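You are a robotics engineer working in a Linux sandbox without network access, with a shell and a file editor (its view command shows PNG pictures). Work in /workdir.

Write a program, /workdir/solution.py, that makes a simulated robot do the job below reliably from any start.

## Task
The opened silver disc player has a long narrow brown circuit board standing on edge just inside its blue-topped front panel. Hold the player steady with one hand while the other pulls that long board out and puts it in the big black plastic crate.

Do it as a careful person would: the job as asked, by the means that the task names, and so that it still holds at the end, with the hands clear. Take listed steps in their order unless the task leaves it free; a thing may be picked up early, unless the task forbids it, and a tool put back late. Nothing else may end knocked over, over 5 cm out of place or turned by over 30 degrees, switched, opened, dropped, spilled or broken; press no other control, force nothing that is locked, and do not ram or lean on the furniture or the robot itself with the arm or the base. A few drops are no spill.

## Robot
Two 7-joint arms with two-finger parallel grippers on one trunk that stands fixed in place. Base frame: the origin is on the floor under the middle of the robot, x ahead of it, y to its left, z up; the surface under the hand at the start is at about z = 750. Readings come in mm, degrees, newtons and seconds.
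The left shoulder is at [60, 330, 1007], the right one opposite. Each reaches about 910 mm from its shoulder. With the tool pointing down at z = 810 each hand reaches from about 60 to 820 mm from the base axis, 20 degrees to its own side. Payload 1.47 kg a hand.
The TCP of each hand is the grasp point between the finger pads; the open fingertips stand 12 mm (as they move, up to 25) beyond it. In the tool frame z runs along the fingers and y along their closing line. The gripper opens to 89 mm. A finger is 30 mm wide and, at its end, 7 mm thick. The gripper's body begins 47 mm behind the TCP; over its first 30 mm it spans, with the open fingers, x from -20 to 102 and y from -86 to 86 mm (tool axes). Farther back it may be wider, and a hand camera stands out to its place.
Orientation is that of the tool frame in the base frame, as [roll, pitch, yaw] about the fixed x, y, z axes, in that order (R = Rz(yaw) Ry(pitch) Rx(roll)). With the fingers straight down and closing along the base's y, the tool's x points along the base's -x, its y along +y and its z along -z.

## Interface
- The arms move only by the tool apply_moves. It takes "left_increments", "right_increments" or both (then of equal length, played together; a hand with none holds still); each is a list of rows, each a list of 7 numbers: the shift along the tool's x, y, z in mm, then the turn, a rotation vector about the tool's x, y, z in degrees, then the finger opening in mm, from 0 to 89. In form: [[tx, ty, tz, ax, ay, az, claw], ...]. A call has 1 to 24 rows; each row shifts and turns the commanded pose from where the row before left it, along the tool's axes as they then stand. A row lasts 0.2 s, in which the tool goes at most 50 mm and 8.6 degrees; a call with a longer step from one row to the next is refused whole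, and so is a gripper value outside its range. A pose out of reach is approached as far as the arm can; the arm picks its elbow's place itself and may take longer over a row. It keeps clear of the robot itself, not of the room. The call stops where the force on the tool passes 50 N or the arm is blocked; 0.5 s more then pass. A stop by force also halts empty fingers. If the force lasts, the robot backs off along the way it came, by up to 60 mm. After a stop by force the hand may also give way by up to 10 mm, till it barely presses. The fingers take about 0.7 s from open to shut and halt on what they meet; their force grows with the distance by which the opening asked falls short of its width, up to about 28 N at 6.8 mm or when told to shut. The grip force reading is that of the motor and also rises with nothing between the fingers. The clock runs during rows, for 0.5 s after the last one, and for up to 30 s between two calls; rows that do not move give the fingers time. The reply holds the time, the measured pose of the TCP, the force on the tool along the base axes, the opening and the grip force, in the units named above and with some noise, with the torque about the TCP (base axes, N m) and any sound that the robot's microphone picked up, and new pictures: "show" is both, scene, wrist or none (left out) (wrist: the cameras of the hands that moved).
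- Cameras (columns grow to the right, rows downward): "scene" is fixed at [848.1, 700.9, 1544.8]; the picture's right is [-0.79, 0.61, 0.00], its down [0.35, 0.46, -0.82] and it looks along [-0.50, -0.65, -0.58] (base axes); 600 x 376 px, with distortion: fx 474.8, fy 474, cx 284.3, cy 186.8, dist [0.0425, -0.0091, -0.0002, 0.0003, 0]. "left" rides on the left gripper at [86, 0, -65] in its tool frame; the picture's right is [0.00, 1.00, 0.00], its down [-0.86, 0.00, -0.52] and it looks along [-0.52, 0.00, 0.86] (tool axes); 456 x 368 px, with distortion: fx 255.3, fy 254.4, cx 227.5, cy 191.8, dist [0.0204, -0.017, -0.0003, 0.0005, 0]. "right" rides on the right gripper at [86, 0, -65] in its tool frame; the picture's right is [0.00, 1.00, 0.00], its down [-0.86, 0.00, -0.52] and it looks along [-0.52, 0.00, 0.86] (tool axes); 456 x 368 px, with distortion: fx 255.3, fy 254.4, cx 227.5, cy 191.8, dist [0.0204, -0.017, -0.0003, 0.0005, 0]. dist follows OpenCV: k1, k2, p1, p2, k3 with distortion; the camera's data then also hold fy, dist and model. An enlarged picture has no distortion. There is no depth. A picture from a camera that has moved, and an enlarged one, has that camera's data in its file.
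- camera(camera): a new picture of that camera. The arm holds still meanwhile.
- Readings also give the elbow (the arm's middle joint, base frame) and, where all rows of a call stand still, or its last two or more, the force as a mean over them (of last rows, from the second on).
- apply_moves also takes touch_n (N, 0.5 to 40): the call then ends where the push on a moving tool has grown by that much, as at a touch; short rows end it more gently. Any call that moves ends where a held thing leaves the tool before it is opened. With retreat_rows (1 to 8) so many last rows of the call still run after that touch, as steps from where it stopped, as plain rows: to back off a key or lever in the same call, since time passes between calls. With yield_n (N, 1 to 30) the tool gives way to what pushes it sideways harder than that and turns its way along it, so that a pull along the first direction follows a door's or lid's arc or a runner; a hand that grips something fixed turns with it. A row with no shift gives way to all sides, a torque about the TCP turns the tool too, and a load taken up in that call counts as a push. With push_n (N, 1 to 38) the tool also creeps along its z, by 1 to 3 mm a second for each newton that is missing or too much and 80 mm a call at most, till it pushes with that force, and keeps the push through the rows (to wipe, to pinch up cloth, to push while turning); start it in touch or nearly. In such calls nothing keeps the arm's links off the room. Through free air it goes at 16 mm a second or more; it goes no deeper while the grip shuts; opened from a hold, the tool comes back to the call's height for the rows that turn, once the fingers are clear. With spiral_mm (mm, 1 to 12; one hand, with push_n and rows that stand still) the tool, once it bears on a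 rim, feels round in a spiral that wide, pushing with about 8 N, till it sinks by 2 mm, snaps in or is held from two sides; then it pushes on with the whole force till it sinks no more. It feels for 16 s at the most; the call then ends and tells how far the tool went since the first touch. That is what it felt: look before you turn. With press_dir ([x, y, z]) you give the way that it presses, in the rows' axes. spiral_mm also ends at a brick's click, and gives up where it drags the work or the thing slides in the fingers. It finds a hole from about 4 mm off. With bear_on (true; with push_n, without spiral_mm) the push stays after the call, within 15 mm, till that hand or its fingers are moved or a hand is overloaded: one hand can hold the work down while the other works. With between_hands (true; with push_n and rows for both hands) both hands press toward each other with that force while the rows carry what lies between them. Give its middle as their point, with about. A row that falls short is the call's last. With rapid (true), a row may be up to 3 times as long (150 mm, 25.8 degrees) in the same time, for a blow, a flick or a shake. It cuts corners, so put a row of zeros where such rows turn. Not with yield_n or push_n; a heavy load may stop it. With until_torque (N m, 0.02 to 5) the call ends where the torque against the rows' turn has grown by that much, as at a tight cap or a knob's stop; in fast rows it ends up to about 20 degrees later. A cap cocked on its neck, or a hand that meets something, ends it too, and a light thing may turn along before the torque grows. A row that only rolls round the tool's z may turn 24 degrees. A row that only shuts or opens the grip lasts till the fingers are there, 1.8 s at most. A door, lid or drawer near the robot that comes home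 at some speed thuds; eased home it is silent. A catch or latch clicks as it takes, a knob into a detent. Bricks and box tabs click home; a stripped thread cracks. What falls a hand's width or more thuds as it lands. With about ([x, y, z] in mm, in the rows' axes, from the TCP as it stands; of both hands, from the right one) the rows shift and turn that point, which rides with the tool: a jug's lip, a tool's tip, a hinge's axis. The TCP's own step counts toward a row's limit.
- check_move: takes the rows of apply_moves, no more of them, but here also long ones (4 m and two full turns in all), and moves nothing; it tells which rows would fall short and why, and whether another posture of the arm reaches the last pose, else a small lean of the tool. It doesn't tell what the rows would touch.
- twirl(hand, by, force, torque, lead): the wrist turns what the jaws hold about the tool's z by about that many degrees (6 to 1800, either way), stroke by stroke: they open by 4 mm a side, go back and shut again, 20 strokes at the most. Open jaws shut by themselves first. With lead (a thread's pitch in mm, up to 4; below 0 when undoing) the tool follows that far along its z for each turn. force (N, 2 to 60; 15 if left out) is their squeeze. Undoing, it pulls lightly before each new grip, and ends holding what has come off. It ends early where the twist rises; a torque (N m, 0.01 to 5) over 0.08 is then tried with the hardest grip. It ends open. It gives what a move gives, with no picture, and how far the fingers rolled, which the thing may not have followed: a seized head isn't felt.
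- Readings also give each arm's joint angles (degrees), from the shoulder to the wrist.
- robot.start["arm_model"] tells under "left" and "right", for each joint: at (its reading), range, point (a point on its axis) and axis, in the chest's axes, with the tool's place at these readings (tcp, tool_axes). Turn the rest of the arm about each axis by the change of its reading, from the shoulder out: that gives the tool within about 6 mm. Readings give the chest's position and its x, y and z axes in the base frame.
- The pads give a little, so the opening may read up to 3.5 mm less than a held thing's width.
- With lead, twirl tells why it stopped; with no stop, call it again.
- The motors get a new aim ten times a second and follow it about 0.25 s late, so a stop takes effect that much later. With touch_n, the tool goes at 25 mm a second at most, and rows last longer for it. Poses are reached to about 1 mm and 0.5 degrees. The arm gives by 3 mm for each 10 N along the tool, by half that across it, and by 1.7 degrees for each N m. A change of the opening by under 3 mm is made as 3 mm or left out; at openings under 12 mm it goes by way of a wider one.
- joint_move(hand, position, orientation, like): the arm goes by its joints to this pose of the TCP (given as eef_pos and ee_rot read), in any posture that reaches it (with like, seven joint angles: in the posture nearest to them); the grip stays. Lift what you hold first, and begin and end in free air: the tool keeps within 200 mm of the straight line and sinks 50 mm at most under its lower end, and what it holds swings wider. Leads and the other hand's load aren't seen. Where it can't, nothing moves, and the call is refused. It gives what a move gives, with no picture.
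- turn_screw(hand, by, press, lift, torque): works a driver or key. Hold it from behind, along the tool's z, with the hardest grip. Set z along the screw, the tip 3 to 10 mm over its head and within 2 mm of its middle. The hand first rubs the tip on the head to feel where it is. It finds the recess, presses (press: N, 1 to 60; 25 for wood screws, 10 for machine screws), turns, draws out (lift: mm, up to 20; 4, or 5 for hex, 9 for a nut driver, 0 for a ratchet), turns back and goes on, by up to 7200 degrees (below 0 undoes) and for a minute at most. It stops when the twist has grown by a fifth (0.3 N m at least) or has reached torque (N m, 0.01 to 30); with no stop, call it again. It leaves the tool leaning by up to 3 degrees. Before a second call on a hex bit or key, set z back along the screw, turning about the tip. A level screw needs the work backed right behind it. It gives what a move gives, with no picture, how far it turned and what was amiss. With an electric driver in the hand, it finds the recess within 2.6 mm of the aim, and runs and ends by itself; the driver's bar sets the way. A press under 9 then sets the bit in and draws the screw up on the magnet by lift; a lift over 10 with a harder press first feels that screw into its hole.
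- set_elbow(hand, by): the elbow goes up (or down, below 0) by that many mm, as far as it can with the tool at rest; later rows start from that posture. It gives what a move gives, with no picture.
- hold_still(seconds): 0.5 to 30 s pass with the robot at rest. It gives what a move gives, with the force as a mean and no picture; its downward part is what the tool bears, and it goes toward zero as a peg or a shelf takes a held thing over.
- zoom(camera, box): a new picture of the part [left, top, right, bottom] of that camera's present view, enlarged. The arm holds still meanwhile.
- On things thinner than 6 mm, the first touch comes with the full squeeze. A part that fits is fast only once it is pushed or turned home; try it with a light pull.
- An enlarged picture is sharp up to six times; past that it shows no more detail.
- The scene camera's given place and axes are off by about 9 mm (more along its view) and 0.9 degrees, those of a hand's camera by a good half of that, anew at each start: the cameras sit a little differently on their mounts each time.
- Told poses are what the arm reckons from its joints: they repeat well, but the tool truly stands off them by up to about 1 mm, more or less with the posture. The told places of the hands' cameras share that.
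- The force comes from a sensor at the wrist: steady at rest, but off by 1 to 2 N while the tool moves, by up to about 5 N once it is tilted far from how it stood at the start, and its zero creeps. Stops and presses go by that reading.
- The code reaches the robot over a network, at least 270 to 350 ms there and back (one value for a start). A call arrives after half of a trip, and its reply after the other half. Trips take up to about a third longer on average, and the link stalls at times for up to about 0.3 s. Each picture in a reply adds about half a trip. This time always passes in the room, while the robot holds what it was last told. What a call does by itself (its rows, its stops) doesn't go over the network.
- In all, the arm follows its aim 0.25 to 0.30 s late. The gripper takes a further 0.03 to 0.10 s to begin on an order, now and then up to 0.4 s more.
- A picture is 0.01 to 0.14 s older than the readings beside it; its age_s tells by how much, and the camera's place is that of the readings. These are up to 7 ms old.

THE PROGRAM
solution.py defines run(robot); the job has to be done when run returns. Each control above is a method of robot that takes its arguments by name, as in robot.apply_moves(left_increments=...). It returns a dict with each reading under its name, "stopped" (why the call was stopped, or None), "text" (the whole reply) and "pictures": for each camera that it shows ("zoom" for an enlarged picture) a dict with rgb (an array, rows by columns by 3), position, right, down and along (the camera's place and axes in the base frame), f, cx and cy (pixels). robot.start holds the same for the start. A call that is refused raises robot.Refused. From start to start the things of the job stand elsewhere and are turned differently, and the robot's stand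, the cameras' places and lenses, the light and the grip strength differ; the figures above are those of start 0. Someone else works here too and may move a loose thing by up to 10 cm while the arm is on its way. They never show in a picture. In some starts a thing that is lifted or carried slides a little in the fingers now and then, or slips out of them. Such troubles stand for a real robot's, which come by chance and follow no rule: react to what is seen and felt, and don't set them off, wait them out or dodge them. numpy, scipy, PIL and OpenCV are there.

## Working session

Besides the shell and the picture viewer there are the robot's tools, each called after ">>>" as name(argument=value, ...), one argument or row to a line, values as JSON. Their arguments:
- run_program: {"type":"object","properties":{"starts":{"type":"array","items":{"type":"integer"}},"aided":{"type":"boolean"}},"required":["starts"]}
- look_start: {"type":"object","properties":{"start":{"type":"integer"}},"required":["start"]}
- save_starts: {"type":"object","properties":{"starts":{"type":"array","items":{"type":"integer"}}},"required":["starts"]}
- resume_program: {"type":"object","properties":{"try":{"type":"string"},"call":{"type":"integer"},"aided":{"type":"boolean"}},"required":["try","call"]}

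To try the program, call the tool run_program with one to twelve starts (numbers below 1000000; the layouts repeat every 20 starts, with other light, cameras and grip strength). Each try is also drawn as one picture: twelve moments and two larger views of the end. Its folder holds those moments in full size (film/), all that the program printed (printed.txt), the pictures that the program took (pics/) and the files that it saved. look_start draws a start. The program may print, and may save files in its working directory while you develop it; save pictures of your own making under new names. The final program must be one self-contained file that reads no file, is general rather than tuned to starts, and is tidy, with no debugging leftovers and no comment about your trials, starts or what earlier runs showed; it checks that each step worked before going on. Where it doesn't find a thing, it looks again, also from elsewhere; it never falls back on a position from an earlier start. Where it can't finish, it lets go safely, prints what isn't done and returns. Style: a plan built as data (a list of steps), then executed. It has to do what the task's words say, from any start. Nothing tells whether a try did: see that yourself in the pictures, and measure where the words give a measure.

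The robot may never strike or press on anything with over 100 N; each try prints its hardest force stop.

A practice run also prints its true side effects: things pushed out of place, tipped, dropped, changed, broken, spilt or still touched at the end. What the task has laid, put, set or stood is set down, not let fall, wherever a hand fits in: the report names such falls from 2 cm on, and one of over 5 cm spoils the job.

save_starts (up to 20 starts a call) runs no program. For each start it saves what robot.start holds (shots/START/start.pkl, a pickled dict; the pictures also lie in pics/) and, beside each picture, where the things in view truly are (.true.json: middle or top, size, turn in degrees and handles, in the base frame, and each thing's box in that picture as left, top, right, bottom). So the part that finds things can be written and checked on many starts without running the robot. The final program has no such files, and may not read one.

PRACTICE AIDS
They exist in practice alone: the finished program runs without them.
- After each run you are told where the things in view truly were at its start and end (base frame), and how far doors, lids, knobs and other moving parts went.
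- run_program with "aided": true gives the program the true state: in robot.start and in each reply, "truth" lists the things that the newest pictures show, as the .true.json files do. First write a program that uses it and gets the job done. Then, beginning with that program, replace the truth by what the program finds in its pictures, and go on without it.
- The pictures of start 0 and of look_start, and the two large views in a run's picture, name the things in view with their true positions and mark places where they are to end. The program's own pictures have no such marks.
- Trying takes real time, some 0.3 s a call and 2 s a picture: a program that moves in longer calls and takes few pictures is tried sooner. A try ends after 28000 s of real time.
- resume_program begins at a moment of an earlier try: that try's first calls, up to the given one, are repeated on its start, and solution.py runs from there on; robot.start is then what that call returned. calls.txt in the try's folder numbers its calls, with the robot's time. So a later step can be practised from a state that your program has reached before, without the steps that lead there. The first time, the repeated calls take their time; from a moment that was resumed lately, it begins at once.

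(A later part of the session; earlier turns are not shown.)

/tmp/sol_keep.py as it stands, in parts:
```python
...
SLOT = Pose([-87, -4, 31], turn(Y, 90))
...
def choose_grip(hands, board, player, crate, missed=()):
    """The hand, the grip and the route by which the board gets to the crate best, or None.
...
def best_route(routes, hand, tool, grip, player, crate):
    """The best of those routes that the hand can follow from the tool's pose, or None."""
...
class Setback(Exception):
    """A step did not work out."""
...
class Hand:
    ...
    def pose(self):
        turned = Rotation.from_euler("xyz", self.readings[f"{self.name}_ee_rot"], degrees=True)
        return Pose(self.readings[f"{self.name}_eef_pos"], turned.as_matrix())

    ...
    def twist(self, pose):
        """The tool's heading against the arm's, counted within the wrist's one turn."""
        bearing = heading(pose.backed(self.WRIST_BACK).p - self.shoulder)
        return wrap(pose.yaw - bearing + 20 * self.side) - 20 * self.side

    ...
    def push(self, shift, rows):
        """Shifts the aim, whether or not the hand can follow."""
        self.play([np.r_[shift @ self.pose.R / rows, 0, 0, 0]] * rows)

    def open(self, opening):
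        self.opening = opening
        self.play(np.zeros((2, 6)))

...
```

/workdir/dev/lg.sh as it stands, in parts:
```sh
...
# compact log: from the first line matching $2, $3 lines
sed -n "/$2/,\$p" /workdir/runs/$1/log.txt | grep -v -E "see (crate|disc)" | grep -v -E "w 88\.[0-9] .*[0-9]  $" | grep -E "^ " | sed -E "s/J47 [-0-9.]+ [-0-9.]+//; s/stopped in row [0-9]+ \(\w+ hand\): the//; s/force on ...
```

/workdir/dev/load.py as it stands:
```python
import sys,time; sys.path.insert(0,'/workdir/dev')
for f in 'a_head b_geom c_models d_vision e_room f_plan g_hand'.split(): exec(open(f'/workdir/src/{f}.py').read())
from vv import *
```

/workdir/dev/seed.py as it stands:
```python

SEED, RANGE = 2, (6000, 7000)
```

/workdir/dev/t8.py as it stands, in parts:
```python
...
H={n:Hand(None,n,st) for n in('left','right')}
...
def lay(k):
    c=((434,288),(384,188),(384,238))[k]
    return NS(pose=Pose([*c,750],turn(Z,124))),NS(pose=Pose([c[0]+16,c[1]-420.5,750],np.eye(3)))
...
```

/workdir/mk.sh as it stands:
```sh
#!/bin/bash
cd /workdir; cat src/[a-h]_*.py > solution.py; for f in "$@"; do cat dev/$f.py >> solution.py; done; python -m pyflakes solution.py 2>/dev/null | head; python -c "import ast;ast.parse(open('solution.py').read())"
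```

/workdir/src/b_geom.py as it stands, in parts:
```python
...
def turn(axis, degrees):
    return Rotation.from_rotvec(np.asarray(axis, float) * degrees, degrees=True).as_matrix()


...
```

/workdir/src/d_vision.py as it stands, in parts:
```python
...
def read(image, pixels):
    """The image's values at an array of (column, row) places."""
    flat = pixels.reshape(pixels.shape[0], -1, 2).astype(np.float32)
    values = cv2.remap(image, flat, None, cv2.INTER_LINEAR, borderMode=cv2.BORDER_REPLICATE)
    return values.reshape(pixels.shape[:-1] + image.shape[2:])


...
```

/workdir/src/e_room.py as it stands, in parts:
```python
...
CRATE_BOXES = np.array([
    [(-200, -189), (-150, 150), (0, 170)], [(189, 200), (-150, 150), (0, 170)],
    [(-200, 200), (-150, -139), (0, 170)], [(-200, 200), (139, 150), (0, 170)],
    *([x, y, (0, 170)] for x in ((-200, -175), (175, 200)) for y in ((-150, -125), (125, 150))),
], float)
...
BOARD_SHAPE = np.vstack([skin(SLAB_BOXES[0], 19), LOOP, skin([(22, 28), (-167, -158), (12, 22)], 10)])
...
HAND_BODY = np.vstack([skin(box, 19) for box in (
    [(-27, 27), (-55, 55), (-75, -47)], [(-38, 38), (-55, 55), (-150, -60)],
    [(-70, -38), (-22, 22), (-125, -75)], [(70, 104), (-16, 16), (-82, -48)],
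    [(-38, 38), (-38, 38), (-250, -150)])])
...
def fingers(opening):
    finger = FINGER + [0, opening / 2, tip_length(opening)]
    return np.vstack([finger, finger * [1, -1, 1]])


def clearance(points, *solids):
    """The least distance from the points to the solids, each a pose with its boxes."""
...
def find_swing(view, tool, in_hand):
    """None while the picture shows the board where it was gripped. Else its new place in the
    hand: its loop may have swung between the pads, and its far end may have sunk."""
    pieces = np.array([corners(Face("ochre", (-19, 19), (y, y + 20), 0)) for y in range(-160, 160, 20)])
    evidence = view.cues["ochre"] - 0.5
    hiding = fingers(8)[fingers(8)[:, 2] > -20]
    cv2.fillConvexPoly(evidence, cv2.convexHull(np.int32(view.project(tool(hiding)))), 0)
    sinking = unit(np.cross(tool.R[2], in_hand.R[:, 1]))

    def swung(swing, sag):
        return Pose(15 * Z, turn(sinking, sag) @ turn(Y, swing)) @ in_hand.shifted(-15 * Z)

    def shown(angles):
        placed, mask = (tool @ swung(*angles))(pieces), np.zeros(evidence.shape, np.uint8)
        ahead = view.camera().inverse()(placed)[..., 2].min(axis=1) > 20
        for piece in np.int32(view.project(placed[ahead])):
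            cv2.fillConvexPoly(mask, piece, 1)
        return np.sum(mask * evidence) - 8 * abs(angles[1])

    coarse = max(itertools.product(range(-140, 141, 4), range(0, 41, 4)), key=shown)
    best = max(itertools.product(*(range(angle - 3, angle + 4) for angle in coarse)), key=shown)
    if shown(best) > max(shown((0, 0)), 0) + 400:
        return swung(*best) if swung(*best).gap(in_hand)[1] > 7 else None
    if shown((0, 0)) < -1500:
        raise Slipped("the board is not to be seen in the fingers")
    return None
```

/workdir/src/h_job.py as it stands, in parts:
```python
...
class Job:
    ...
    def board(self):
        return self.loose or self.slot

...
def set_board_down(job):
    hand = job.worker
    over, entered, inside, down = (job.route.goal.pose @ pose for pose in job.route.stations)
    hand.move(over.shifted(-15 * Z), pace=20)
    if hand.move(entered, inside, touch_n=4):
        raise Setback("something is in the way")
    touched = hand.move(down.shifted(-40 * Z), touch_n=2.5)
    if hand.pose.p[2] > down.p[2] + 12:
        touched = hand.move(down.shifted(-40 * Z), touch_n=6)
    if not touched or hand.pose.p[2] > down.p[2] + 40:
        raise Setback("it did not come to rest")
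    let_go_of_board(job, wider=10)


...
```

>>> run_program(
  starts=[40,29,30,31],
  aided=false,
)

```text
start 40: the program ran to its end; ended at 152 s after 57 calls; force stops 0; side effects: none; picture: runs/032_start40/film.png
truly, at the start (base frame, mm): opened disc player middle [434.0, 288.0, 778.0], turned 124.0 degrees; long front panel board middle [483.0, 230.0, 781.0], turned 124.0 degrees; plastic crate middle [450.0, -133.0, 835.0], turned 180.0 degrees
truly, at the end (base frame, mm): opened disc player middle [434.0, 288.0, 778.0], turned 124.0 degrees; long front panel board middle [473.0, -105.0, 775.0], turned -121.0 degrees; plastic crate middle [450.0, -133.0, 835.0], turned -180.0 degrees; tied cable bundle middle [440.0, 580.0, 756.0], turned 115.0 degrees; dusty circuit board middle [440.0, -590.0, 757.0], turned 87.0 degrees; red wiring loom middle [384.0, 349.0, 772.0]; adapter cover middle [580.0, -410.0, 787.0], turned 102.0 degrees; power supply board middle [524.0, 360.0, 772.0], turned 124.0 degrees; fan rotor middle [600.0, -550.0, 763.0], turned to 0.0 degrees (shut 0.0, open 360.0); cooling fan middle [600.0, -550.0, 762.0], turned 90.0 degrees; wall adapter middle [575.0, -419.0, 761.0], turned 102.0 degrees
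truly, parts that move: fan rotor turns from 0 (shut) to 360 (open) degrees: 0 at the start, 0 to 0 on the way, 0 at the end
Done: the board lies in the crate.

start 29: the program ran to its end; ended at 136 s after 53 calls; force stops 0; side effects: none; picture: runs/032_start29/film.png
truly, at the start (base frame, mm): opened disc player middle [384.0, 188.0, 778.0], turned 124.0 degrees; long front panel board middle [433.0, 130.0, 781.0], turned 124.0 degrees; plastic crate middle [400.0, -232.0, 835.0], turned -180.0 degrees; white loom plug middle [277.0, 177.0, 770.0], turned 124.0 degrees; red wiring loom middle [334.0, 249.0, 772.0]; green logic board middle [281.0, 126.0, 766.0], turned 124.0 degrees; power supply board middle [474.0, 260.0, 772.0], turned 124.0 degrees
truly, at the end (base frame, mm): opened disc player middle [384.0, 189.0, 778.0], turned 124.0 degrees; long front panel board middle [373.0, -255.0, 774.0], turned 96.0 degrees; plastic crate middle [400.0, -232.0, 835.0], turned -180.0 degrees; tied cable bundle middle [390.0, 480.0, 756.0], turned 115.0 degrees; adapter cover middle [530.0, -510.0, 787.0], turned 102.0 degrees; wall adapter middle [526.0, -519.0, 761.0], turned 102.0 degrees; dusty circuit board middle [390.0, -690.0, 757.0], turned 87.0 degrees; fan rotor middle [550.0, -650.0, 763.0], turned to 0.0 degrees (shut 0.0, open 360.0); cooling fan middle [550.0, -650.0, 762.0], turned 90.0 degrees; red wiring loom middle [334.0, 249.0, 772.0]
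truly, parts that move: fan rotor turns from 0 (shut) to 360 (open) degrees: 0 at the start, 0 to 0 on the way, 0 at the end
Done: the board lies in the crate.

start 30: the program ran to its end; ended at 139 s after 53 calls; force stops 0; side effects: long front panel board was let fall 2 cm into its place; picture: runs/032_start30/film.png
truly, at the start (base frame, mm): opened disc player middle [384.0, 238.0, 778.0], turned 124.0 degrees; long front panel board middle [433.0, 180.0, 781.0], turned 124.0 degrees; plastic crate middle [400.0, -183.0, 835.0], turned 180.0 degrees; medium transformer middle [630.0, -130.0, 774.0], turned 105.0 degrees
truly, at the end (base frame, mm): opened disc player middle [384.0, 238.0, 778.0], turned 124.0 degrees; long front panel board middle [373.0, -205.0, 775.0], turned 133.0 degrees; plastic crate middle [400.0, -182.0, 835.0], turned 180.0 degrees; tied cable bundle middle [390.0, 530.0, 756.0], turned 115.0 degrees; adapter cover middle [530.0, -460.0, 787.0], turned 102.0 degrees; dusty circuit board middle [390.0, -640.0, 757.0], turned 87.0 degrees; wall adapter middle [525.0, -469.0, 761.0], turned 102.0 degrees; red wiring loom middle [334.0, 299.0, 772.0]; fan rotor middle [550.0, -600.0, 763.0], turned to 0.0 degrees (shut 0.0, open 360.0); cooling fan middle [550.0, -600.0, 762.0], turned 90.0 degrees; power supply board middle [474.0, 311.0, 772.0], turned 124.0 degrees
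truly, parts that move: fan rotor turns from 0 (shut) to 360 (open) degrees: 0 at the start, 0 to 0 on the way, 0 at the end
Done: the board lies in the crate.

start 31: the program ran to its end; ended at 142 s after 53 calls; force stops 0; side effects: none; picture: runs/032_start31/film.png
truly, at the start (base frame, mm): opened disc player middle [384.0, 188.0, 778.0], turned 124.0 degrees; long front panel board middle [433.0, 130.0, 781.0], turned 124.0 degrees; plastic crate middle [400.0, -233.0, 835.0], turned 180.0 degrees
truly, at the end (base frame, mm): opened disc player middle [384.0, 187.0, 778.0], turned 124.0 degrees; long front panel board middle [375.0, -259.0, 775.0], turned 134.0 degrees; plastic crate middle [400.0, -232.0, 835.0], turned 180.0 degrees; tied cable bundle middle [390.0, 480.0, 756.0], turned 115.0 degrees; adapter cover middle [530.0, -510.0, 787.0], turned 102.0 degrees; wall adapter middle [525.0, -519.0, 761.0], turned 102.0 degrees; dusty circuit board middle [390.0, -690.0, 757.0], turned 87.0 degrees; fan rotor middle [550.0, -650.0, 763.0], turned to 0.0 degrees (shut 0.0, open 360.0); cooling fan middle [550.0, -650.0, 762.0], turned 90.0 degrees; red wiring loom middle [335.0, 248.0, 772.0]
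truly, parts that move: fan rotor turns from 0 (shut) to 360 (open) degrees: 0 at the start, 0 to 0 on the way, 0 at the end
Done: the board lies in the crate.
```

```bash
cd /workdir && f(){ sed -n "/$2/,\$p" runs/$1/log.txt | grep -v -E "w 88\.[0-9] .*[0-9]  $" | sed -E "s/J47 [-0-9.]+ [-0-9.]+//; s/stopped in row [0-9]+ \(\w+ hand\): the//; s/force on the tool changed.*/T/; s/ +/ /g; s/\[ /[/g; s/array//" | cut -c1-150 | head -$3; }; for s in 40 29 30 31; do echo $s; f 032_start$s "^carry the" 9 | grep "^ "; grep " board \[" runs/032_start$s/log.txt; done; python dev/t13.py '032_*'
```

```text
40
 110.0 l 28 [313.2 -209.8 1029.9] [-171.4 -34.8 -102.4] F [0.1 0.1 -0.5] w 4.8 
 still True [448.5 -131.1 748.5] [448.3 -132.2 749.8] [175]
 112.6 l 1 [310.8 -208.5 1013.2] [-171.3 -34.2 -102.9] F [-0.4 0. 0. ] w 4.8 
 118.8 l 5 {'touch_n': 4} [338.1 -192.3 896.7] [-171.2 -34.7 -103.5] F [0. 0.2 -0.2] w 4.8 
 123.3 l 4 {'touch_n': 2.5} [338.2 -193.2 814.7] [-171.7 -34.4 -102.7] F [-0.1 -0.1 0.3] w 4.8 T
 124.9 l 2 [338.2 -193.2 814.7] [-171.7 -34.4 -102.7] F [-0.2 -0.1 0.2] w 24.0 
 126.7 l 4 [338.2 -178.1 834.1] [-171.7 -34.4 -102.7] F [-0.2 -0.1 0. ] w 24.0 
   board [ 476.4 -104.4  762.7] in player [-348.4  183.1   13.2] x [-0.99, 0.11, 0.04] y [-0.11, -0.99, -0.0] [52, 44, 49]
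29
 91.4 r 16 [536.4 -150.2 1028.9] [-171.3 -34.5 77.7] F [0. 0.3 -1. ] w 4.4 
 still True [398.9 -229.7 749.1] [398.7 -229.9 749.6] [217]
 94.0 r 1 [538. -152.9 1013.4] [-171.4 -34.5 76.7] F [-0.6 -0.3 -0.8] w 4.4 
 100.2 r 5 {'touch_n': 4} [508.8 -168.7 896.6] [-171.4 -34.6 76.6] F [-0.2 -0.2 -1. ] w 4.4 
 104.6 r 4 {'touch_n': 2.5} [509.2 -168.8 815.8] [-171.4 -34.5 76.7] F [-0.5 -0.6 0.4] w 4.4 T
 106.3 r 2 [509.3 -168.8 815.8] [-171.4 -34.6 77.2] F [-0.5 -0.6 -0.3] w 24.1 
 107.9 r 4 [510.3 -182.9 836.5] [-171.5 -34.6 77.2] F [-0.5 -0.2 -0.6] w 24.1 
   board [ 367.4 -255.8  764.7] in player [-359.4  261.8   14.3] x [0.99, -0.12, -0.03] y [0.12, 0.99, -0.0] [52, 50, 50]
30
 91.6 r 14 [537.2 -100.8 1028.2] [-171.3 -34.8 77.7] F [0. -0.1 -0.2] w 4.3 
 still True [399. -180.7 748.7] [398.8 -180.7 749.4] [226]
 94.5 r 1 [539.1 -104.7 1013.4] [-171.3 -34.4 76.7] F [0. 0.2 -0.3] w 4.3 
 100.8 r 5 {'touch_n': 4} [509. -120.3 895.7] [-171.4 -34.5 76.7] F [0.3 0.1 -0.1] w 4.3 
 105.3 r 4 {'touch_n': 2.5} [509.8 -120. 814.8] [-171.5 -34.5 76.8] F [0.4 0.2 0.2] w 4.3 T
 106.9 r 2 [509.8 -119.9 814.9] [-171.5 -34.4 76.8] F [0.1 0.2 0. ] w 24.1 
 108.6 r 4 [509.8 -134. 835. ] [-171.4 -34.4 76.7] F [0. 0.1 0.1] w 24.1 
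   board [ 368.7 -206.5  763.2] in player [-360.7  259.9   13.4] x [1.0, -0.09, -0.02] y [0.09, 1.0, 0.0] [52, 52, 50]
31
 95.6 r 15 [538.3 -150. 1028.6] [-171.3 -34.6 77.6] F [-0.3 0.1 -0.5] w 4.4 
 still True [400.9 -230.5 748.8] [400.5 -230.6 749.3] [244]
 98.4 r 1 [540.1 -153.4 1013.3] [-171.5 -34.7 77.2] F [-0.3 0.2 -0.5] w 4.4 
 104.7 r 5 {'touch_n': 4} [510.4 -169.8 896.5] [-171.2 -34.3 77. ] F [0.2 0. 0. ] w 4.4 
 109.3 r 4 {'touch_n': 2.5} [510.9 -169.4 815.6] [-171.3 -34.3 77.1] F [-0.4 -0.1 0.5] w 4.4 T
 111.6 r 2 [510.8 -169.7 816.7] [-171.2 -34.3 77. ] F [-0.1 -0.1 -0.1] w 24.0 
 113.3 r 4 [511.3 -183.7 837.1] [-171.3 -34.3 77. ] F [-0.2 0.1 0. ] w 24.0 
   board [ 371.1 -261.2  762.4] in player [-365.1  262.2   12.8] x [1.0, -0.08, -0.02] y [0.08, 1.0, 0.0] [52, 52, 50]
032_start29/sw1 -630 -12 (-41, 0) None 0.18
032_start29/sw2 -640 -9 (-41, 0) None 0.18
032_start30/sw1 -395 -8 (-40, 0) None 0.18
032_start30/sw2 -373 -8 (-40, 0) None 0.18
032_start31/sw1 -364 -5 (-39, 0) None 0.18
032_start31/sw2 -363 -6 (-39, 0) None 0.18
032_start40/sw1 -912 -28 (-38, 0) None 0.18
032_start40/sw2 -840 -18 (-37, 0) None 0.18
```

View /workdir/runs/032_start30/film.png

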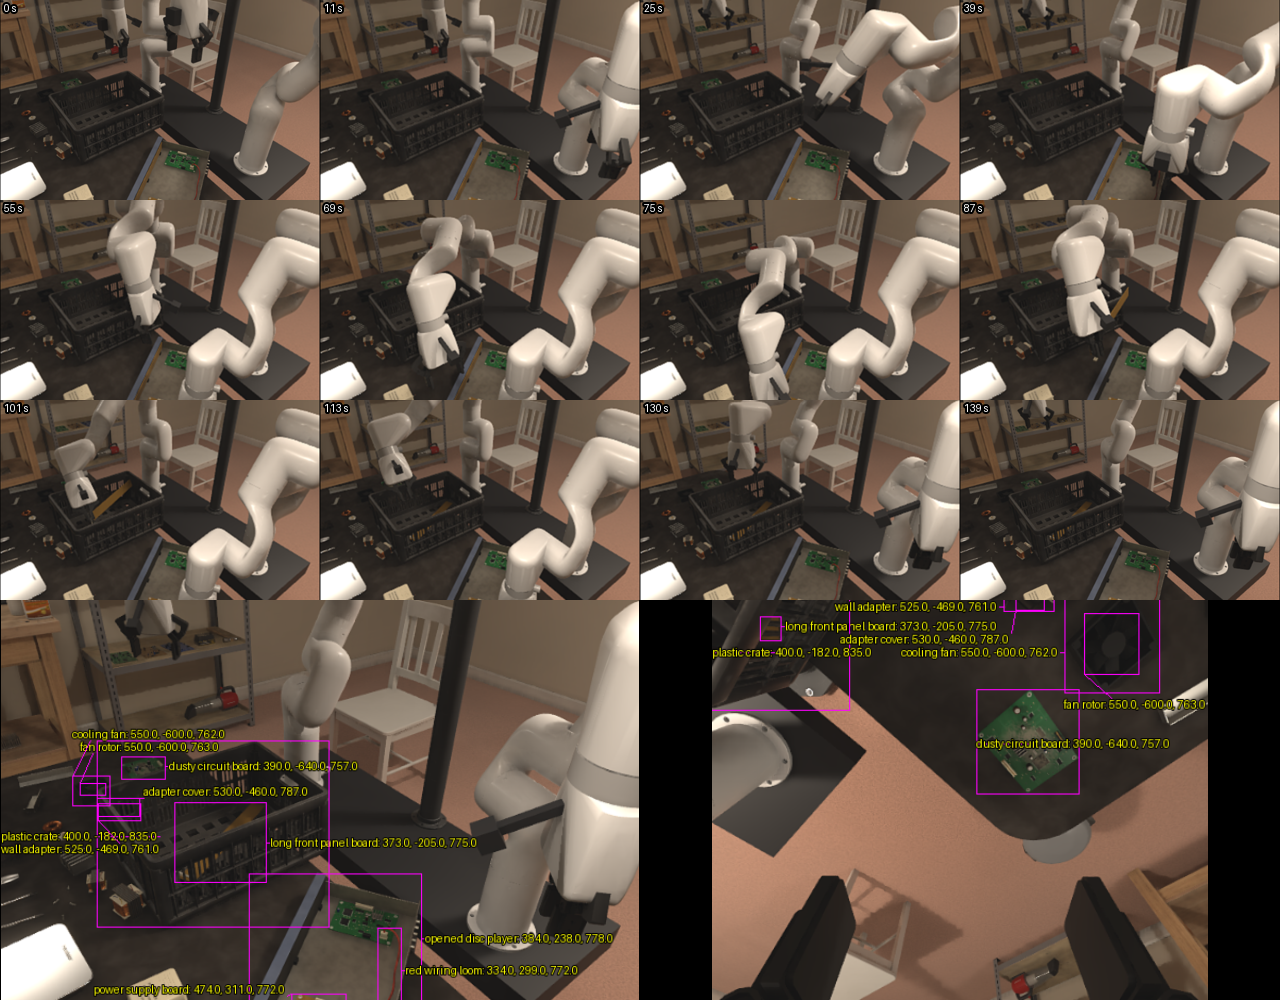

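View /workdir/dev/m.png

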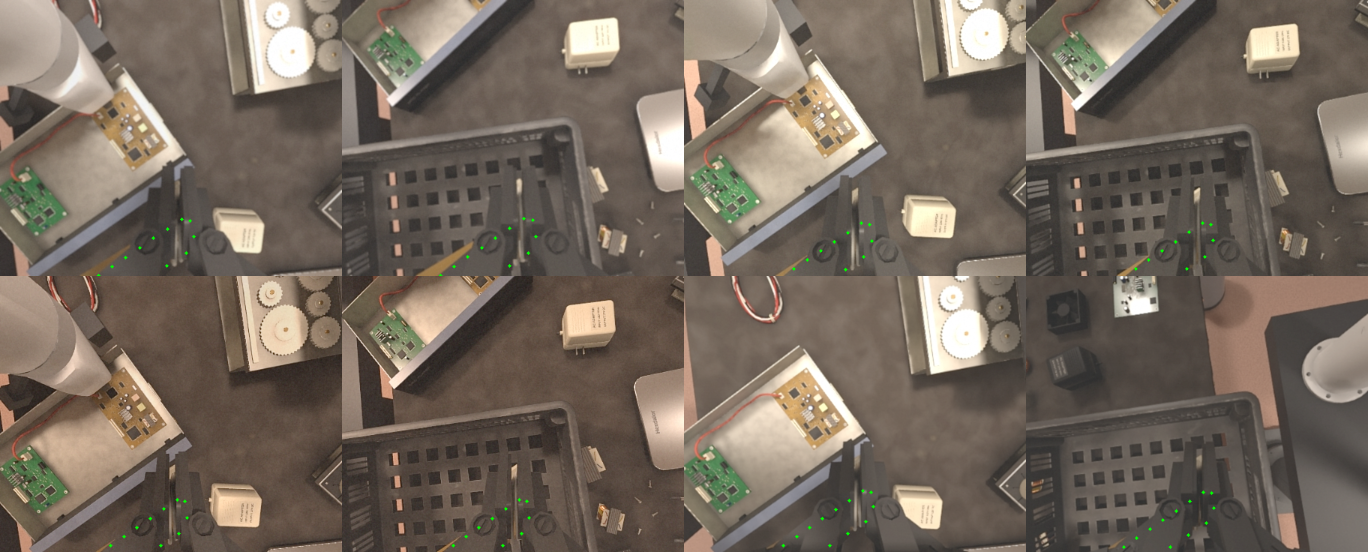

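```bash
cd /workdir && sed -i 's/hiding = fingers(8)\[fingers(8)\[:, 2\] > -20\]/hiding = fingers(8)[fingers(8)[:, 2] > -31]/' src/e_room.py && python dev/t13.py '032_*' old; cat > dev/t15.py <<'E'
import sys; sys.argv=sys.argv[:1]
__name__='x'; exec(open('/workdir/dev/t8.py').read())
for k,h in ((1,'right'),(2,'right'),(0,'left')):
    P,C=lay(k); h=H[h]; g=choose_grip([h],P.pose@SLOT,P,C)[1]
    for roll in (0,12,18,24,30,36,48):
      for dip in (0,3):
        def layings(board):
            return [turn(Z,s)@board.R@turn(Y,roll*sg)@turn(Z,-dip) for s in range(-180,180,2) for sg in (1,-1) if (board.R@turn(Y,roll*sg))[2,2]>=-1e-3]
        r=best_route(into_crate,h,g.pose,g,P,C)
        if r:
            S=[C.pose@p for p in r.stations]; L=S[-1]@g.in_hand
            print(k,roll,dip,'centre',(L.p[2]-762).round(1),'far',(L([19,160,0])[2]-762).round(1),'room board',[round(clearance(p(g.in_hand(BOARD_SHAPE)),(C.pose,CRATE_BOXES))) for p in S[1:]],'hand',[round(clearance(p(np.vstack([HAND_BODY,fingers(24)])),(C.pose,CRATE_BOXES))) for p in S[1:]],round(h.twist(S[-1])))
        else: print(k,roll,None)
E
python dev/t15.py
```

```text
032_start29/sw1 -10 78 (6, 1) None 0.17
032_start29/sw2 -10 219 (9, 0) None 0.17
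032_start30/sw1 0 4 (-80, 0) None 0.17
032_start30/sw2 0 9 (4, 0) None 0.17
032_start31/sw1 0 0 (-79, 0) None 0.17
032_start31/sw2 0 0 (-80, 0) None 0.17
032_start40/sw1 -98 0 (-67, 0) None 0.17
032_start40/sw2 -60 0 (-68, 0) None 0.17
029_start5116_left -2579 2107 (-11, 22) (22, 'far end dz', -101) 0.17
029_start5118_left -5745 0 (-143, 0) the board is not to be seen in the fingers None 0.17
029_start5123_left -5717 0 (-143, 0) the board is not to be seen in the fingers None 0.17
027_start5149_left 3917 4065 (-3, 3) None 0.17
027_start5151_left 2782 3597 (-6, 2) None 0.17
025_start2/pics/082 0 1333 (24, 0) (24, 'far end dz', -87) 0.17
025_start2/pics/084 0 1194 (23, 0) (23, 'far end dz', -77) 0.16
025_start6/pics/084 0 1353 (24, 1) (25, 'far end dz', -92) 0.18
025_start6/pics/086 0 1359 (24, 1) (25, 'far end dz', -85) 0.18
1 0 0 centre 28.0 far 9.0 room board [42, 18, 18] hand [20, 26, 14] 73
1 0 3 centre 27.3 far 0.0 room board [41, 20, 20] hand [21, 28, 16] 74
1 12 0 centre 24.9 far 6.3 room board [45, 17, 17] hand [19, 20, 15] 75
1 12 3 centre 27.0 far 0.2 room board [46, 19, 19] hand [20, 21, 16] 77
1 18 0 centre 22.9 far 4.9 room board [32, 16, 16] hand [13, 20, 14] 79
1 18 3 centre 26.3 far 0.3 room board [30, 15, 15] hand [15, 21, 17] 82
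1 24 0 centre 20.7 far 3.3 room board [23, 11, 11] hand [8, 25, 11] 80
1 24 3 centre 25.4 far 0.4 room board [25, 10, 10] hand [4, 20, 10] 32
1 30 None
1 30 3 centre 24.2 far 0.5 room board [24, 6, 6] hand [1, 17, 7] 33
1 36 None
1 36 None
1 48 None
1 48 NoneTraceback (most recent call last):
  File "/workdir/dev/t15.py", line 4, in <module>
    P,C=lay(k); h=H[h]; g=choose_grip([h],P.pose@SLOT,P,C)[1]
                          ~~~~~~~~~~~~~~~~~~~~~~~~~~~~~~~~^^^
TypeError: 'NoneType' object is not subscriptable
```

```bash
cd /workdir && python - <<'E'
s=open('src/h_job.py').read()
s=s.replace('''        raise Setback("it did not come to rest")
''','''        raise Setback("it did not come to rest")
    hand.push(-2 * Z, 1)
''')
open('src/h_job.py','w').write(s)
E
echo "
SEED, RANGE = 2, (30, 420)" > dev/seed.py; ./mk.sh trace drop seed
```

```text
(no output)
```

>>> run_program(
  starts=[0,1,2,7,8,20],
  aided=true,
)

```text
start 0: the program ran to its end; ended at 598 s after 233 calls; force stops 0; side effects: front board was dropped, not set down; long front panel board was let fall 7 cm into its place; picture: runs/033_start0/film.png
truly, at the start (base frame, mm): opened disc player middle [434.0, 288.0, 778.0], turned 124.0 degrees; long front panel board middle [483.0, 230.0, 781.0], turned 124.0 degrees; plastic crate middle [450.0, -132.0, 835.0], turned -180.0 degrees; white loom plug middle [327.0, 277.0, 770.0], turned 124.0 degrees; green logic board middle [330.0, 226.0, 766.0], turned 124.0 degrees; red wiring loom middle [384.0, 349.0, 772.0]
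truly, at the end (base frame, mm): opened disc player middle [433.0, 291.0, 778.0], turned 123.0 degrees; long front panel board middle [447.0, -129.0, 775.0], turned -121.0 degrees; plastic crate middle [449.0, -132.0, 835.0], turned 180.0 degrees; dusty circuit board middle [440.0, -590.0, 757.0], turned 87.0 degrees; red wiring loom middle [385.0, 352.0, 772.0]; adapter cover middle [580.0, -410.0, 787.0], turned 102.0 degrees; white loom plug middle [327.0, 283.0, 770.0], turned 123.0 degrees; power supply board middle [524.0, 362.0, 772.0], turned 123.0 degrees; fan rotor middle [600.0, -550.0, 763.0], turned to 0.0 degrees (shut 0.0, open 360.0); cooling fan middle [600.0, -550.0, 762.0], turned 90.0 degrees; wall adapter middle [575.0, -419.0, 761.0], turned 102.0 degrees
truly, parts that move: fan rotor turns from 0 (shut) to 360 (open) degrees: 0 at the start, 0 to 0 on the way, 0 at the end
Could not grip the board: a finger met something on the way to the board.
Could not see the board in the crate: it lies elsewhere.
dropped at 157 [605.  331.8 960.5]
Could not lift the board: forced.
Could not see the board in the crate: it lies elsewhere.
Could not grip the board: there is no way to take the board from where it is.
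Could not see the board in the crate: it lies elsewhere.
Could not grip the board: there is no way to take the board from where it is.
Could not see the board in the crate: it lies elsewhere.
Could not grip the board: there is no way to take the board from where it is.
Could not see the board in the crate: it lies elsewhere.
Could not grip the board: there is no way to take the board from where it is.
Could not see the board in the crate: it lies elsewhere.
Could not carry the board: the board has swung in the fingers.
Could not choose a route: there is no way to set it down as it is held.
Done: the board lies in the crate.

start 1: the program ran to its end; ended at 262 s after 112 calls; force stops 0; side effects: front board was dropped, not set down; long front panel board was let fall 22 cm into its place; picture: runs/033_start1/film.png
truly, at the start (base frame, mm): opened disc player middle [384.0, 188.0, 778.0], turned 124.0 degrees; long front panel board middle [433.0, 130.0, 781.0], turned 124.0 degrees; plastic crate middle [400.0, -233.0, 835.0], turned 180.0 degrees; medium transformer middle [630.0, -180.0, 774.0], turned 105.0 degrees; red wiring loom middle [334.0, 249.0, 772.0]
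truly, at the end (base frame, mm): opened disc player middle [384.0, 188.0, 778.0], turned 124.0 degrees; long front panel board middle [425.0, 139.0, 775.0], turned 124.0 degrees; plastic crate middle [400.0, -233.0, 835.0], turned 180.0 degrees; tied cable bundle middle [390.0, 480.0, 756.0], turned 115.0 degrees; adapter cover middle [530.0, -510.0, 787.0], turned 102.0 degrees; wall adapter middle [525.0, -519.0, 761.0], turned 102.0 degrees; dusty circuit board middle [390.0, -690.0, 757.0], turned 87.0 degrees; fan rotor middle [550.0, -650.0, 763.0], turned to 0.0 degrees (shut 0.0, open 360.0); cooling fan middle [550.0, -650.0, 762.0], turned 90.0 degrees; red wiring loom middle [335.0, 248.0, 772.0]
truly, parts that move: fan rotor turns from 0 (shut) to 360 (open) degrees: 0 at the start, 0 to 0 on the way, 0 at the end
dropped at 222 [ 549.9  223.9 1028.1]
Could not lift the board: forced.
Could not see the board in the crate: it lies elsewhere.
Could not grip the board: there is no way to take the board from where it is.
Could not see the board in the crate: it lies elsewhere.
Could not grip the board: there is no way to take the board from where it is.
Could not find the board again: the right hand did not get where it was sent.
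Could not find the board again: the right hand did not get where it was sent.
Could not find the board again: the right hand did not get where it was sent.
Could not find the board again: the right hand did not get where it was sent.
Could not find the board again: the right hand did not get where it was sent.
Not done: find the board again; move the hands clear; see the board in the crate

start 2: the program ran to its end; ended at 353 s after 144 calls; force stops 0; side effects: none; picture: runs/033_start2/film.png
truly, at the start (base frame, mm): opened disc player middle [384.0, 238.0, 778.0], turned 124.0 degrees; long front panel board middle [433.0, 180.0, 781.0], turned 124.0 degrees; plastic crate middle [400.0, -182.0, 835.0], turned -180.0 degrees
truly, at the end (base frame, mm): opened disc player middle [386.0, 235.0, 778.0], turned 123.0 degrees; long front panel board middle [371.0, -196.0, 774.0], turned 98.0 degrees; plastic crate middle [400.0, -182.0, 835.0], turned -180.0 degrees; tied cable bundle middle [390.0, 530.0, 756.0], turned 115.0 degrees; adapter cover middle [530.0, -460.0, 787.0], turned 102.0 degrees; dusty circuit board middle [390.0, -640.0, 757.0], turned 87.0 degrees; wall adapter middle [525.0, -469.0, 761.0], turned 102.0 degrees; red wiring loom middle [337.0, 297.0, 772.0]; fan rotor middle [550.0, -600.0, 763.0], turned to 0.0 degrees (shut 0.0, open 360.0); cooling fan middle [550.0, -600.0, 762.0], turned 90.0 degrees; power supply board middle [477.0, 306.0, 772.0], turned 123.0 degrees
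truly, parts that move: fan rotor turns from 0 (shut) to 360 (open) degrees: 0 at the start, 0 to 0 on the way, 0 at the end
dropped at 109 [548.8 269.7 917. ]
Could not lift the board: forced.
Could not see the board in the crate: it lies elsewhere.
Could not measure where the board is: the board is not where it was.
Could not see the board in the crate: it lies elsewhere.
Could not measure where the board is: the board is not where it was.
Could not see the board in the crate: it lies elsewhere.
Done: the board lies in the crate.

start 7: the program ran to its end; ended at 211 s after 84 calls; force stops 0; side effects: none; picture: runs/033_start7/film.png
truly, at the start (base frame, mm): opened disc player middle [384.0, 188.0, 778.0], turned 124.0 degrees; long front panel board middle [433.0, 130.0, 781.0], turned 124.0 degrees; plastic crate middle [400.0, -232.0, 835.0], turned -180.0 degrees; red wiring loom middle [334.0, 249.0, 772.0]; white loom plug middle [277.0, 177.0, 770.0], turned 124.0 degrees; green logic board middle [281.0, 126.0, 766.0], turned 124.0 degrees
truly, at the end (base frame, mm): opened disc player middle [386.0, 185.0, 778.0], turned 124.0 degrees; long front panel board middle [402.0, -227.0, 763.0], turned -27.0 degrees; plastic crate middle [400.0, -232.0, 835.0], turned -180.0 degrees; tied cable bundle middle [390.0, 480.0, 756.0], turned 115.0 degrees; adapter cover middle [530.0, -510.0, 787.0], turned 102.0 degrees; wall adapter middle [526.0, -519.0, 761.0], turned 102.0 degrees; dusty circuit board middle [390.0, -690.0, 757.0], turned 87.0 degrees; fan rotor middle [550.0, -650.0, 763.0], turned to 0.0 degrees (shut 0.0, open 360.0); cooling fan middle [550.0, -650.0, 762.0], turned 90.0 degrees; red wiring loom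 middle [337.0, 246.0, 772.0]
truly, parts that move: fan rotor turns from 0 (shut) to 360 (open) degrees: 0 at the start, 0 to 0 on the way, 0 at the end
dropped at 141 [556.3 228.4 949.5]
Could not lift the board: forced.
Could not see the board in the crate: it lies elsewhere.
Done: the board lies in the crate.

start 8: the program ran to its end; ended at 199 s after 83 calls; force stops 0; side effects: none; picture: runs/033_start8/film.png
truly, at the start (base frame, mm): opened disc player middle [384.0, 238.0, 778.0], turned 124.0 degrees; long front panel board middle [433.0, 180.0, 781.0], turned 124.0 degrees; plastic crate middle [400.0, -182.0, 835.0], turned -180.0 degrees; red wiring loom middle [334.0, 299.0, 772.0]; white loom plug middle [277.0, 227.0, 770.0], turned 124.0 degrees; power supply board middle [474.0, 310.0, 772.0], turned 124.0 degrees; green logic board middle [281.0, 176.0, 766.0], turned 124.0 degrees
truly, at the end (base frame, mm): opened disc player middle [384.0, 238.0, 778.0], turned 124.0 degrees; long front panel board middle [406.0, -188.0, 775.0], turned 129.0 degrees; plastic crate middle [399.0, -186.0, 835.0], turned -179.0 degrees; tied cable bundle middle [390.0, 530.0, 756.0], turned 115.0 degrees; adapter cover middle [530.0, -460.0, 787.0], turned 102.0 degrees; dusty circuit board middle [390.0, -640.0, 757.0], turned 87.0 degrees; wall adapter middle [525.0, -469.0, 761.0], turned 102.0 degrees; red wiring loom middle [335.0, 298.0, 772.0]; fan rotor middle [550.0, -600.0, 763.0], turned to 0.0 degrees (shut 0.0, open 360.0); cooling fan middle [550.0, -600.0, 762.0], turned 90.0 degrees; power supply board middle [474.0, 310.0, 772.0], turned 124.0 degrees
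truly, parts that move: fan rotor turns from 0 (shut) to 360 (open) degrees: 0 at the start, 0 to 0 on the way, 0 at the end
dropped at 305 [ 531.2  165.8 1029. ]
Could not carry the board: forced.
Could not see the board in the crate: it lies elsewhere.
Done: the board lies in the crate.

start 20: the program ran to its end; ended at 213 s after 86 calls; force stops 0; side effects: none; picture: runs/033_start20/film.png
truly, at the start (base frame, mm): opened disc player middle [434.0, 288.0, 778.0], turned 124.0 degrees; long front panel board middle [483.0, 230.0, 781.0], turned 124.0 degrees; plastic crate middle [450.0, -133.0, 835.0], turned 180.0 degrees; white loom plug middle [328.0, 277.0, 770.0], turned 124.0 degrees; green logic board middle [331.0, 226.0, 766.0], turned 124.0 degrees
truly, at the end (base frame, mm): opened disc player middle [434.0, 288.0, 778.0], turned 124.0 degrees; long front panel board middle [450.0, -131.0, 775.0], turned 82.0 degrees; plastic crate middle [450.0, -132.0, 835.0], turned 180.0 degrees; dusty circuit board middle [440.0, -590.0, 757.0], turned 87.0 degrees; red wiring loom middle [385.0, 349.0, 772.0]; adapter cover middle [580.0, -410.0, 787.0], turned 102.0 degrees; white loom plug middle [328.0, 277.0, 770.0], turned 124.0 degrees; power supply board middle [524.0, 360.0, 772.0], turned 124.0 degrees; fan rotor middle [600.0, -550.0, 763.0], turned to 0.0 degrees (shut 0.0, open 360.0); cooling fan middle [600.0, -550.0, 762.0], turned 90.0 degrees; wall adapter middle [575.0, -419.0, 761.0], turned 102.0 degrees
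truly, parts that move: fan rotor turns from 0 (shut) to 360 (open) degrees: 0 at the start, 0 to 0 on the way, 0 at the end
dropped at 366 [ 538.3  205.2 1029.3]
Could not carry the board: forced.
Could not see the board in the crate: it lies elsewhere.
Done: the board lies in the crate.
```

```bash
cd /workdir && cat > dev/lf.sh <<'E'
#!/bin/bash
# fuller log: run, from pattern, lines
sed -n "/$2/,\$p" /workdir/runs/$1/log.txt | grep -v -E "see crate|   T (power|green)" | sed -E "s/J47 [-0-9.]+ [-0-9.]+//; s/stopped in row [0-9]+ \(\w+ hand\): the//; s/force on the tool changed.*/T/; s/ +/ /g; s/\[ /[/g; s/array//; s/\{'(\w)\w+': ([0-9.]+)\}/\1\2/" | head -$3 | cut -c1-${4:-140}
E
chmod +x dev/lf.sh; echo START1; dev/lf.sh 033_start1 "^find the board" 62 | grep -v "see disc"; echo START0;  dev/lf.sh 033_start0 "^grip the" 8; grep -E "board \[|TRUE|grip (left|right)|swing|!!" runs/033_start0/log.txt | sed -E "s/ +/ /g" | cut -c1-140
```

```text
START1
find the board again
 100.1 r 6 [441.1 92.3 1016.8] [180. -28. 124.1] F [-1.3 -0.1 0.1] w 88.4 
 102.4 r 4 [382.1 182.4 1004.2] [180. -2.7 123.9] F [-0.6 0. 0.1] w 88.4 
 106.1 r 12 [466.8 153.9 1012.6] [179.9 -9.1 43.8] F [-0.5 0.1 0.5] w 88.4 
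 board [425.6 130.7 766.4] in player [-70.1 -2.6 17. ] x [0.73, 0.0, -0.69] y [0.01, 1.0, 0.01] [49, 44, 46]
 T opened d [384.0, 188.0, 778.0] 124.0 0
 TRUE [424.0, 139.0, 775.0] 124.0 46 est [424.2 139.3 773.3] 47
move the hands clear
 110.9 l 1 [349.9 520.6 1120.4] [-179.8 -0.2 -44.8] F [0. -0.1 0. ] w 20.1 
 115.4 r 18 [350.4 -521.2 1120.7] [-179.6 -0.1 44.9] F [-0.5 0.2 -0.1] w 88.4 
see the board in the crate
 !! Setback('it lies elsewhere')
share the work between the hands
hold the player
 123.4 l 9 [385.8 185.4 1002.3] [-180. -20.7 -44.9] F [-0.2 0. -0.1] w 88.7 
 128.7 l 17 [432.5 341. 982.8] [-179.9 0.1 -146.5] F [-0.1 -0.2 -0.1] w 20.4 
 132.6 l 7 [431.8 341. 842.8] [-179.9 0.1 -146.3] F [0. -0.2 0. ] w 20.4 
 135.4 l 2 t4 [431.3 341.5 792.6] [180. 0. -146.3] F [-0.1 -0.2 -0.3] w 20.4 
 139.1 l 12 y1 [431.8 341.5 792.8] [180. 0. -146.1] F [0.2 -0.3 0. ] w 2.0 
 140.3 l 2 [431.9 341.5 792.8] [180. -0.1 -146.1] F [-5.7 0. 11.4] w 2.0 
measure where the board is
 145.3 r 17 [417.5 141.3 987.5] [-179.9 -15.8 123.7] F [-0.4 -0.4 0.6] w 88.4 
 150.4 r 15 [437.7 133.3 989.2] [-179.9 -15.9 13.8] F [0. -0.4 0.6] w 88.4 
grip the board
 !! Setback('there is no way to take the board from where it is')
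 grip right 141 [556.8 228.8 804.7] 20 crate
let go
 157.0 l 2 [431.9 341.6 792.5] [180. -0.1 -146.1] F [0.1 0. 0.1] w 20.1 
 158.6 l 4 [432.1 341.1 814.6] [180. 0. -146.1] F [0.1 -0.1 0. ] w 20.1 
 160.1 l 3 [431.5 341.9 880.2] [180. 0. -146.1] F [-0.1 0.1 0.1] w 20.1 
 163.8 l 14 [350.9 519.4 1119.1] [179.8 -0.1 -45. ] F [0.1 0.1 -0.1] w 20.1 
find the board again
 168.0 r 17 [440.5 108.5 1017.7] [-180. -28. 123.8] F [-0.8 -0.3 0. ] w 88.4 
 170.3 r 4 [380.3 198.5 1003.5] [-180. -2.9 123.9] F [-0.6 -0.1 0.5] w 88.4 
 174.1 r 12 [467. 168.7 1011.3] [-179.8 -8.9 43.6] F [0. -0.3 0.2] w 88.4 
 board [426.2 131.5 767.5] in player [-70.1 -3.6 17.9] x [0.73, 0.0, -0.68] y [0.0, 1.0, 0.01] [41, 43, 44]
 T opened d [384.0, 188.0, 778.0] 124.0 0
 TRUE [425.0, 139.0, 775.0] 124.0 46 est [424.8 140. 774.5] 47
move the hands clear
 179.2 l 1 [349.5 520.4 1120.2] [179.8 -0.1 -45.1] F [0.2 0. -0.1] w 20.1 
 184.4 r 18 [350. -519.6 1119.7] [179.8 -0.3 45. ] F [0. -0.1 0.3] w 88.4 
see the board in the crate
 !! Setback('it lies elsewhere')
share the work between the hands
hold the player
 192.2 l 9 [388. 184.9 1000.8] [-179.6 -20.8 -45. ] F [0. -0.7 0.3] w 88.4 
 197.5 l 17 [431.8 341.7 983.3] [-180. -0.2 -146.2] F [0.1 0. 0. ] w 19.7 
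 200.5 l 7 [431.7 340.3 842.7] [-180. 0.1 -146.5] F [0.2 -0.2 0. ] w 19.7 
 203.4 l 2 t4 [430.9 339.7 792.9] [-180. 0.1 -146.6] F [0.1 -0.1 0.1] w 19.7 
 207.1 l 12 y1 [430.6 340. 792.7] [-179.9 0.1 -146.2] F [-0.1 0.1 0. ] w 2.0 
 208.3 l 2 [430.6 340. 792.7] [-179.9 0.1 -146.2] F [-4.5 0.4 9.8] w 2.0 
measure where the board is
 213.4 r 17 [418.6 140.8 989.5] [-179.8 -16.2 123.7] F [-0.6 0.1 -0.1] w 88.4 
 217.9 r 15 [440.1 134.6 989.9] [179.8 -15.9 13.5] F [0. 0.6 0.6] w 88.4 
START0
grip the board
 67.0 l 14 [607.6 276.6 915.6] [-180. -24.9 88.2] F [-0.3 0. -0.1] w 88.8 
 see disc player True (([434.6, 288. , 749.7]), 123.9) 8 [0.4 -2.7 -7. -0.1 0.2 0. ]
 70.1 l 3 [609.2 309.5 845.6] [179.8 -25. 88. ] F [-0.4 -0.1 -0.2] w 14.0 
 71.9 l 2 t3 [610.1 314.3 834. ] [179.8 -25. 88. ] F [-0.1 0. 0.5] w 14.0 T
 !! Setback('a finger met something on the way to the board')
 grip left 166 [610.1 327.6 805.9] 14 crate
let go
 !! Setback('a finger met something on the way to the board')
 grip left 166 [610.1 327.6 805.9] 14 crate
 board [486. 217.7 780.5] in player [-86.8 -3.1 30.9] x [0.09, 0.02, -1.0] y [0.0, 1.0, 0.02] [20, 20, 29]
 TRUE [483.0, 230.0, 781.0] 124.0 0 est [483.9 228.6 779.6] 0
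 !! Setback('it lies elsewhere')
 grip left 161 [610.1 327.4 801.9] 14 crate
 !! Slipped('forced')
 board [477.3 231.6 766.3] in player [-70.4 -3.7 16.7] x [0.73, 0.0, -0.68] y [-0.0, 1.0, -0.0] [47, 29, 45]
 TRUE [476.0, 240.0, 775.0] 124.0 46 est [475.8 240.1 773.3] 47
 !! Setback('it lies elsewhere')
 !! Setback('there is no way to take the board from where it is')
 grip left 141 [607.4 330.2 803.3] 21 crate
 board [476.4 233. 766.4] in player [-70. -3.7 16.7] x [0.73, -0.0, -0.68] y [0.0, 1.0, 0.0] [42, 34, 42]
 TRUE [475.0, 242.0, 775.0] 124.0 46 est [474.9 241.5 773.4] 47
 !! Setback('it lies elsewhere')
 !! Setback('there is no way to take the board from where it is')
 grip left 141 [607.8 329.8 805.1] 21 crate
 board [476.6 233.1 766.3] in player [-69.8 -3.9 16.7] x [0.74, 0.0, -0.68] y [0.0, 1.0, 0.0] [42, 35, 43]
 TRUE [476.0, 241.0, 775.0] 124.0 46 est [475.2 241.5 773.4] 47
 !! Setback('it lies elsewhere')
 !! Setback('there is no way to take the board from where it is')
 grip left 143 [608. 329.9 805. ] 21 crate
 board [476.1 233.8 766.3] in player [-69.9 -4. 16.7] x [0.73, -0.0, -0.68] y [0.0, 1.0, 0.0] [41, 34, 43]
 TRUE [475.0, 242.0, 775.0] 123.0 46 est [474.7 242.3 773.4] 47
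 !! Setback('it lies elsewhere')
 !! Setback('there is no way to take the board from where it is')
 grip left 142 [607.9 330. 805.2] 21 crate
 board [475.5 234.1 766.4] in player [-70.1 -3.8 16.7] x [0.73, -0.0, -0.68] y [0.0, 1.0, 0.0] [41, 35, 43]
 TRUE [475.0, 243.0, 775.0] 123.0 46 est [474.1 242.5 773.4] 47
 !! Setback('it lies elsewhere')
 grip left 109 [608.9 331.2 803. ] 22 crate
 swing (np.float64(20.987394819552406), np.float64(9.573139179837192))
 !! Setback('the board has swung in the fingers')
 !! Setback('there is no way to set it down as it is held')
 board [ 451.2 -127.2 762.7] in player [-359.5 214.9 13.2] x [-1.0, 0.05, 0.04] y [-0.05, -1.0, 0.0] [52, 51, 51]
 TRUE [447.0, -129.0, 775.0] -121.0 90 est [ 448.4 -129.4 773.3] 92
```

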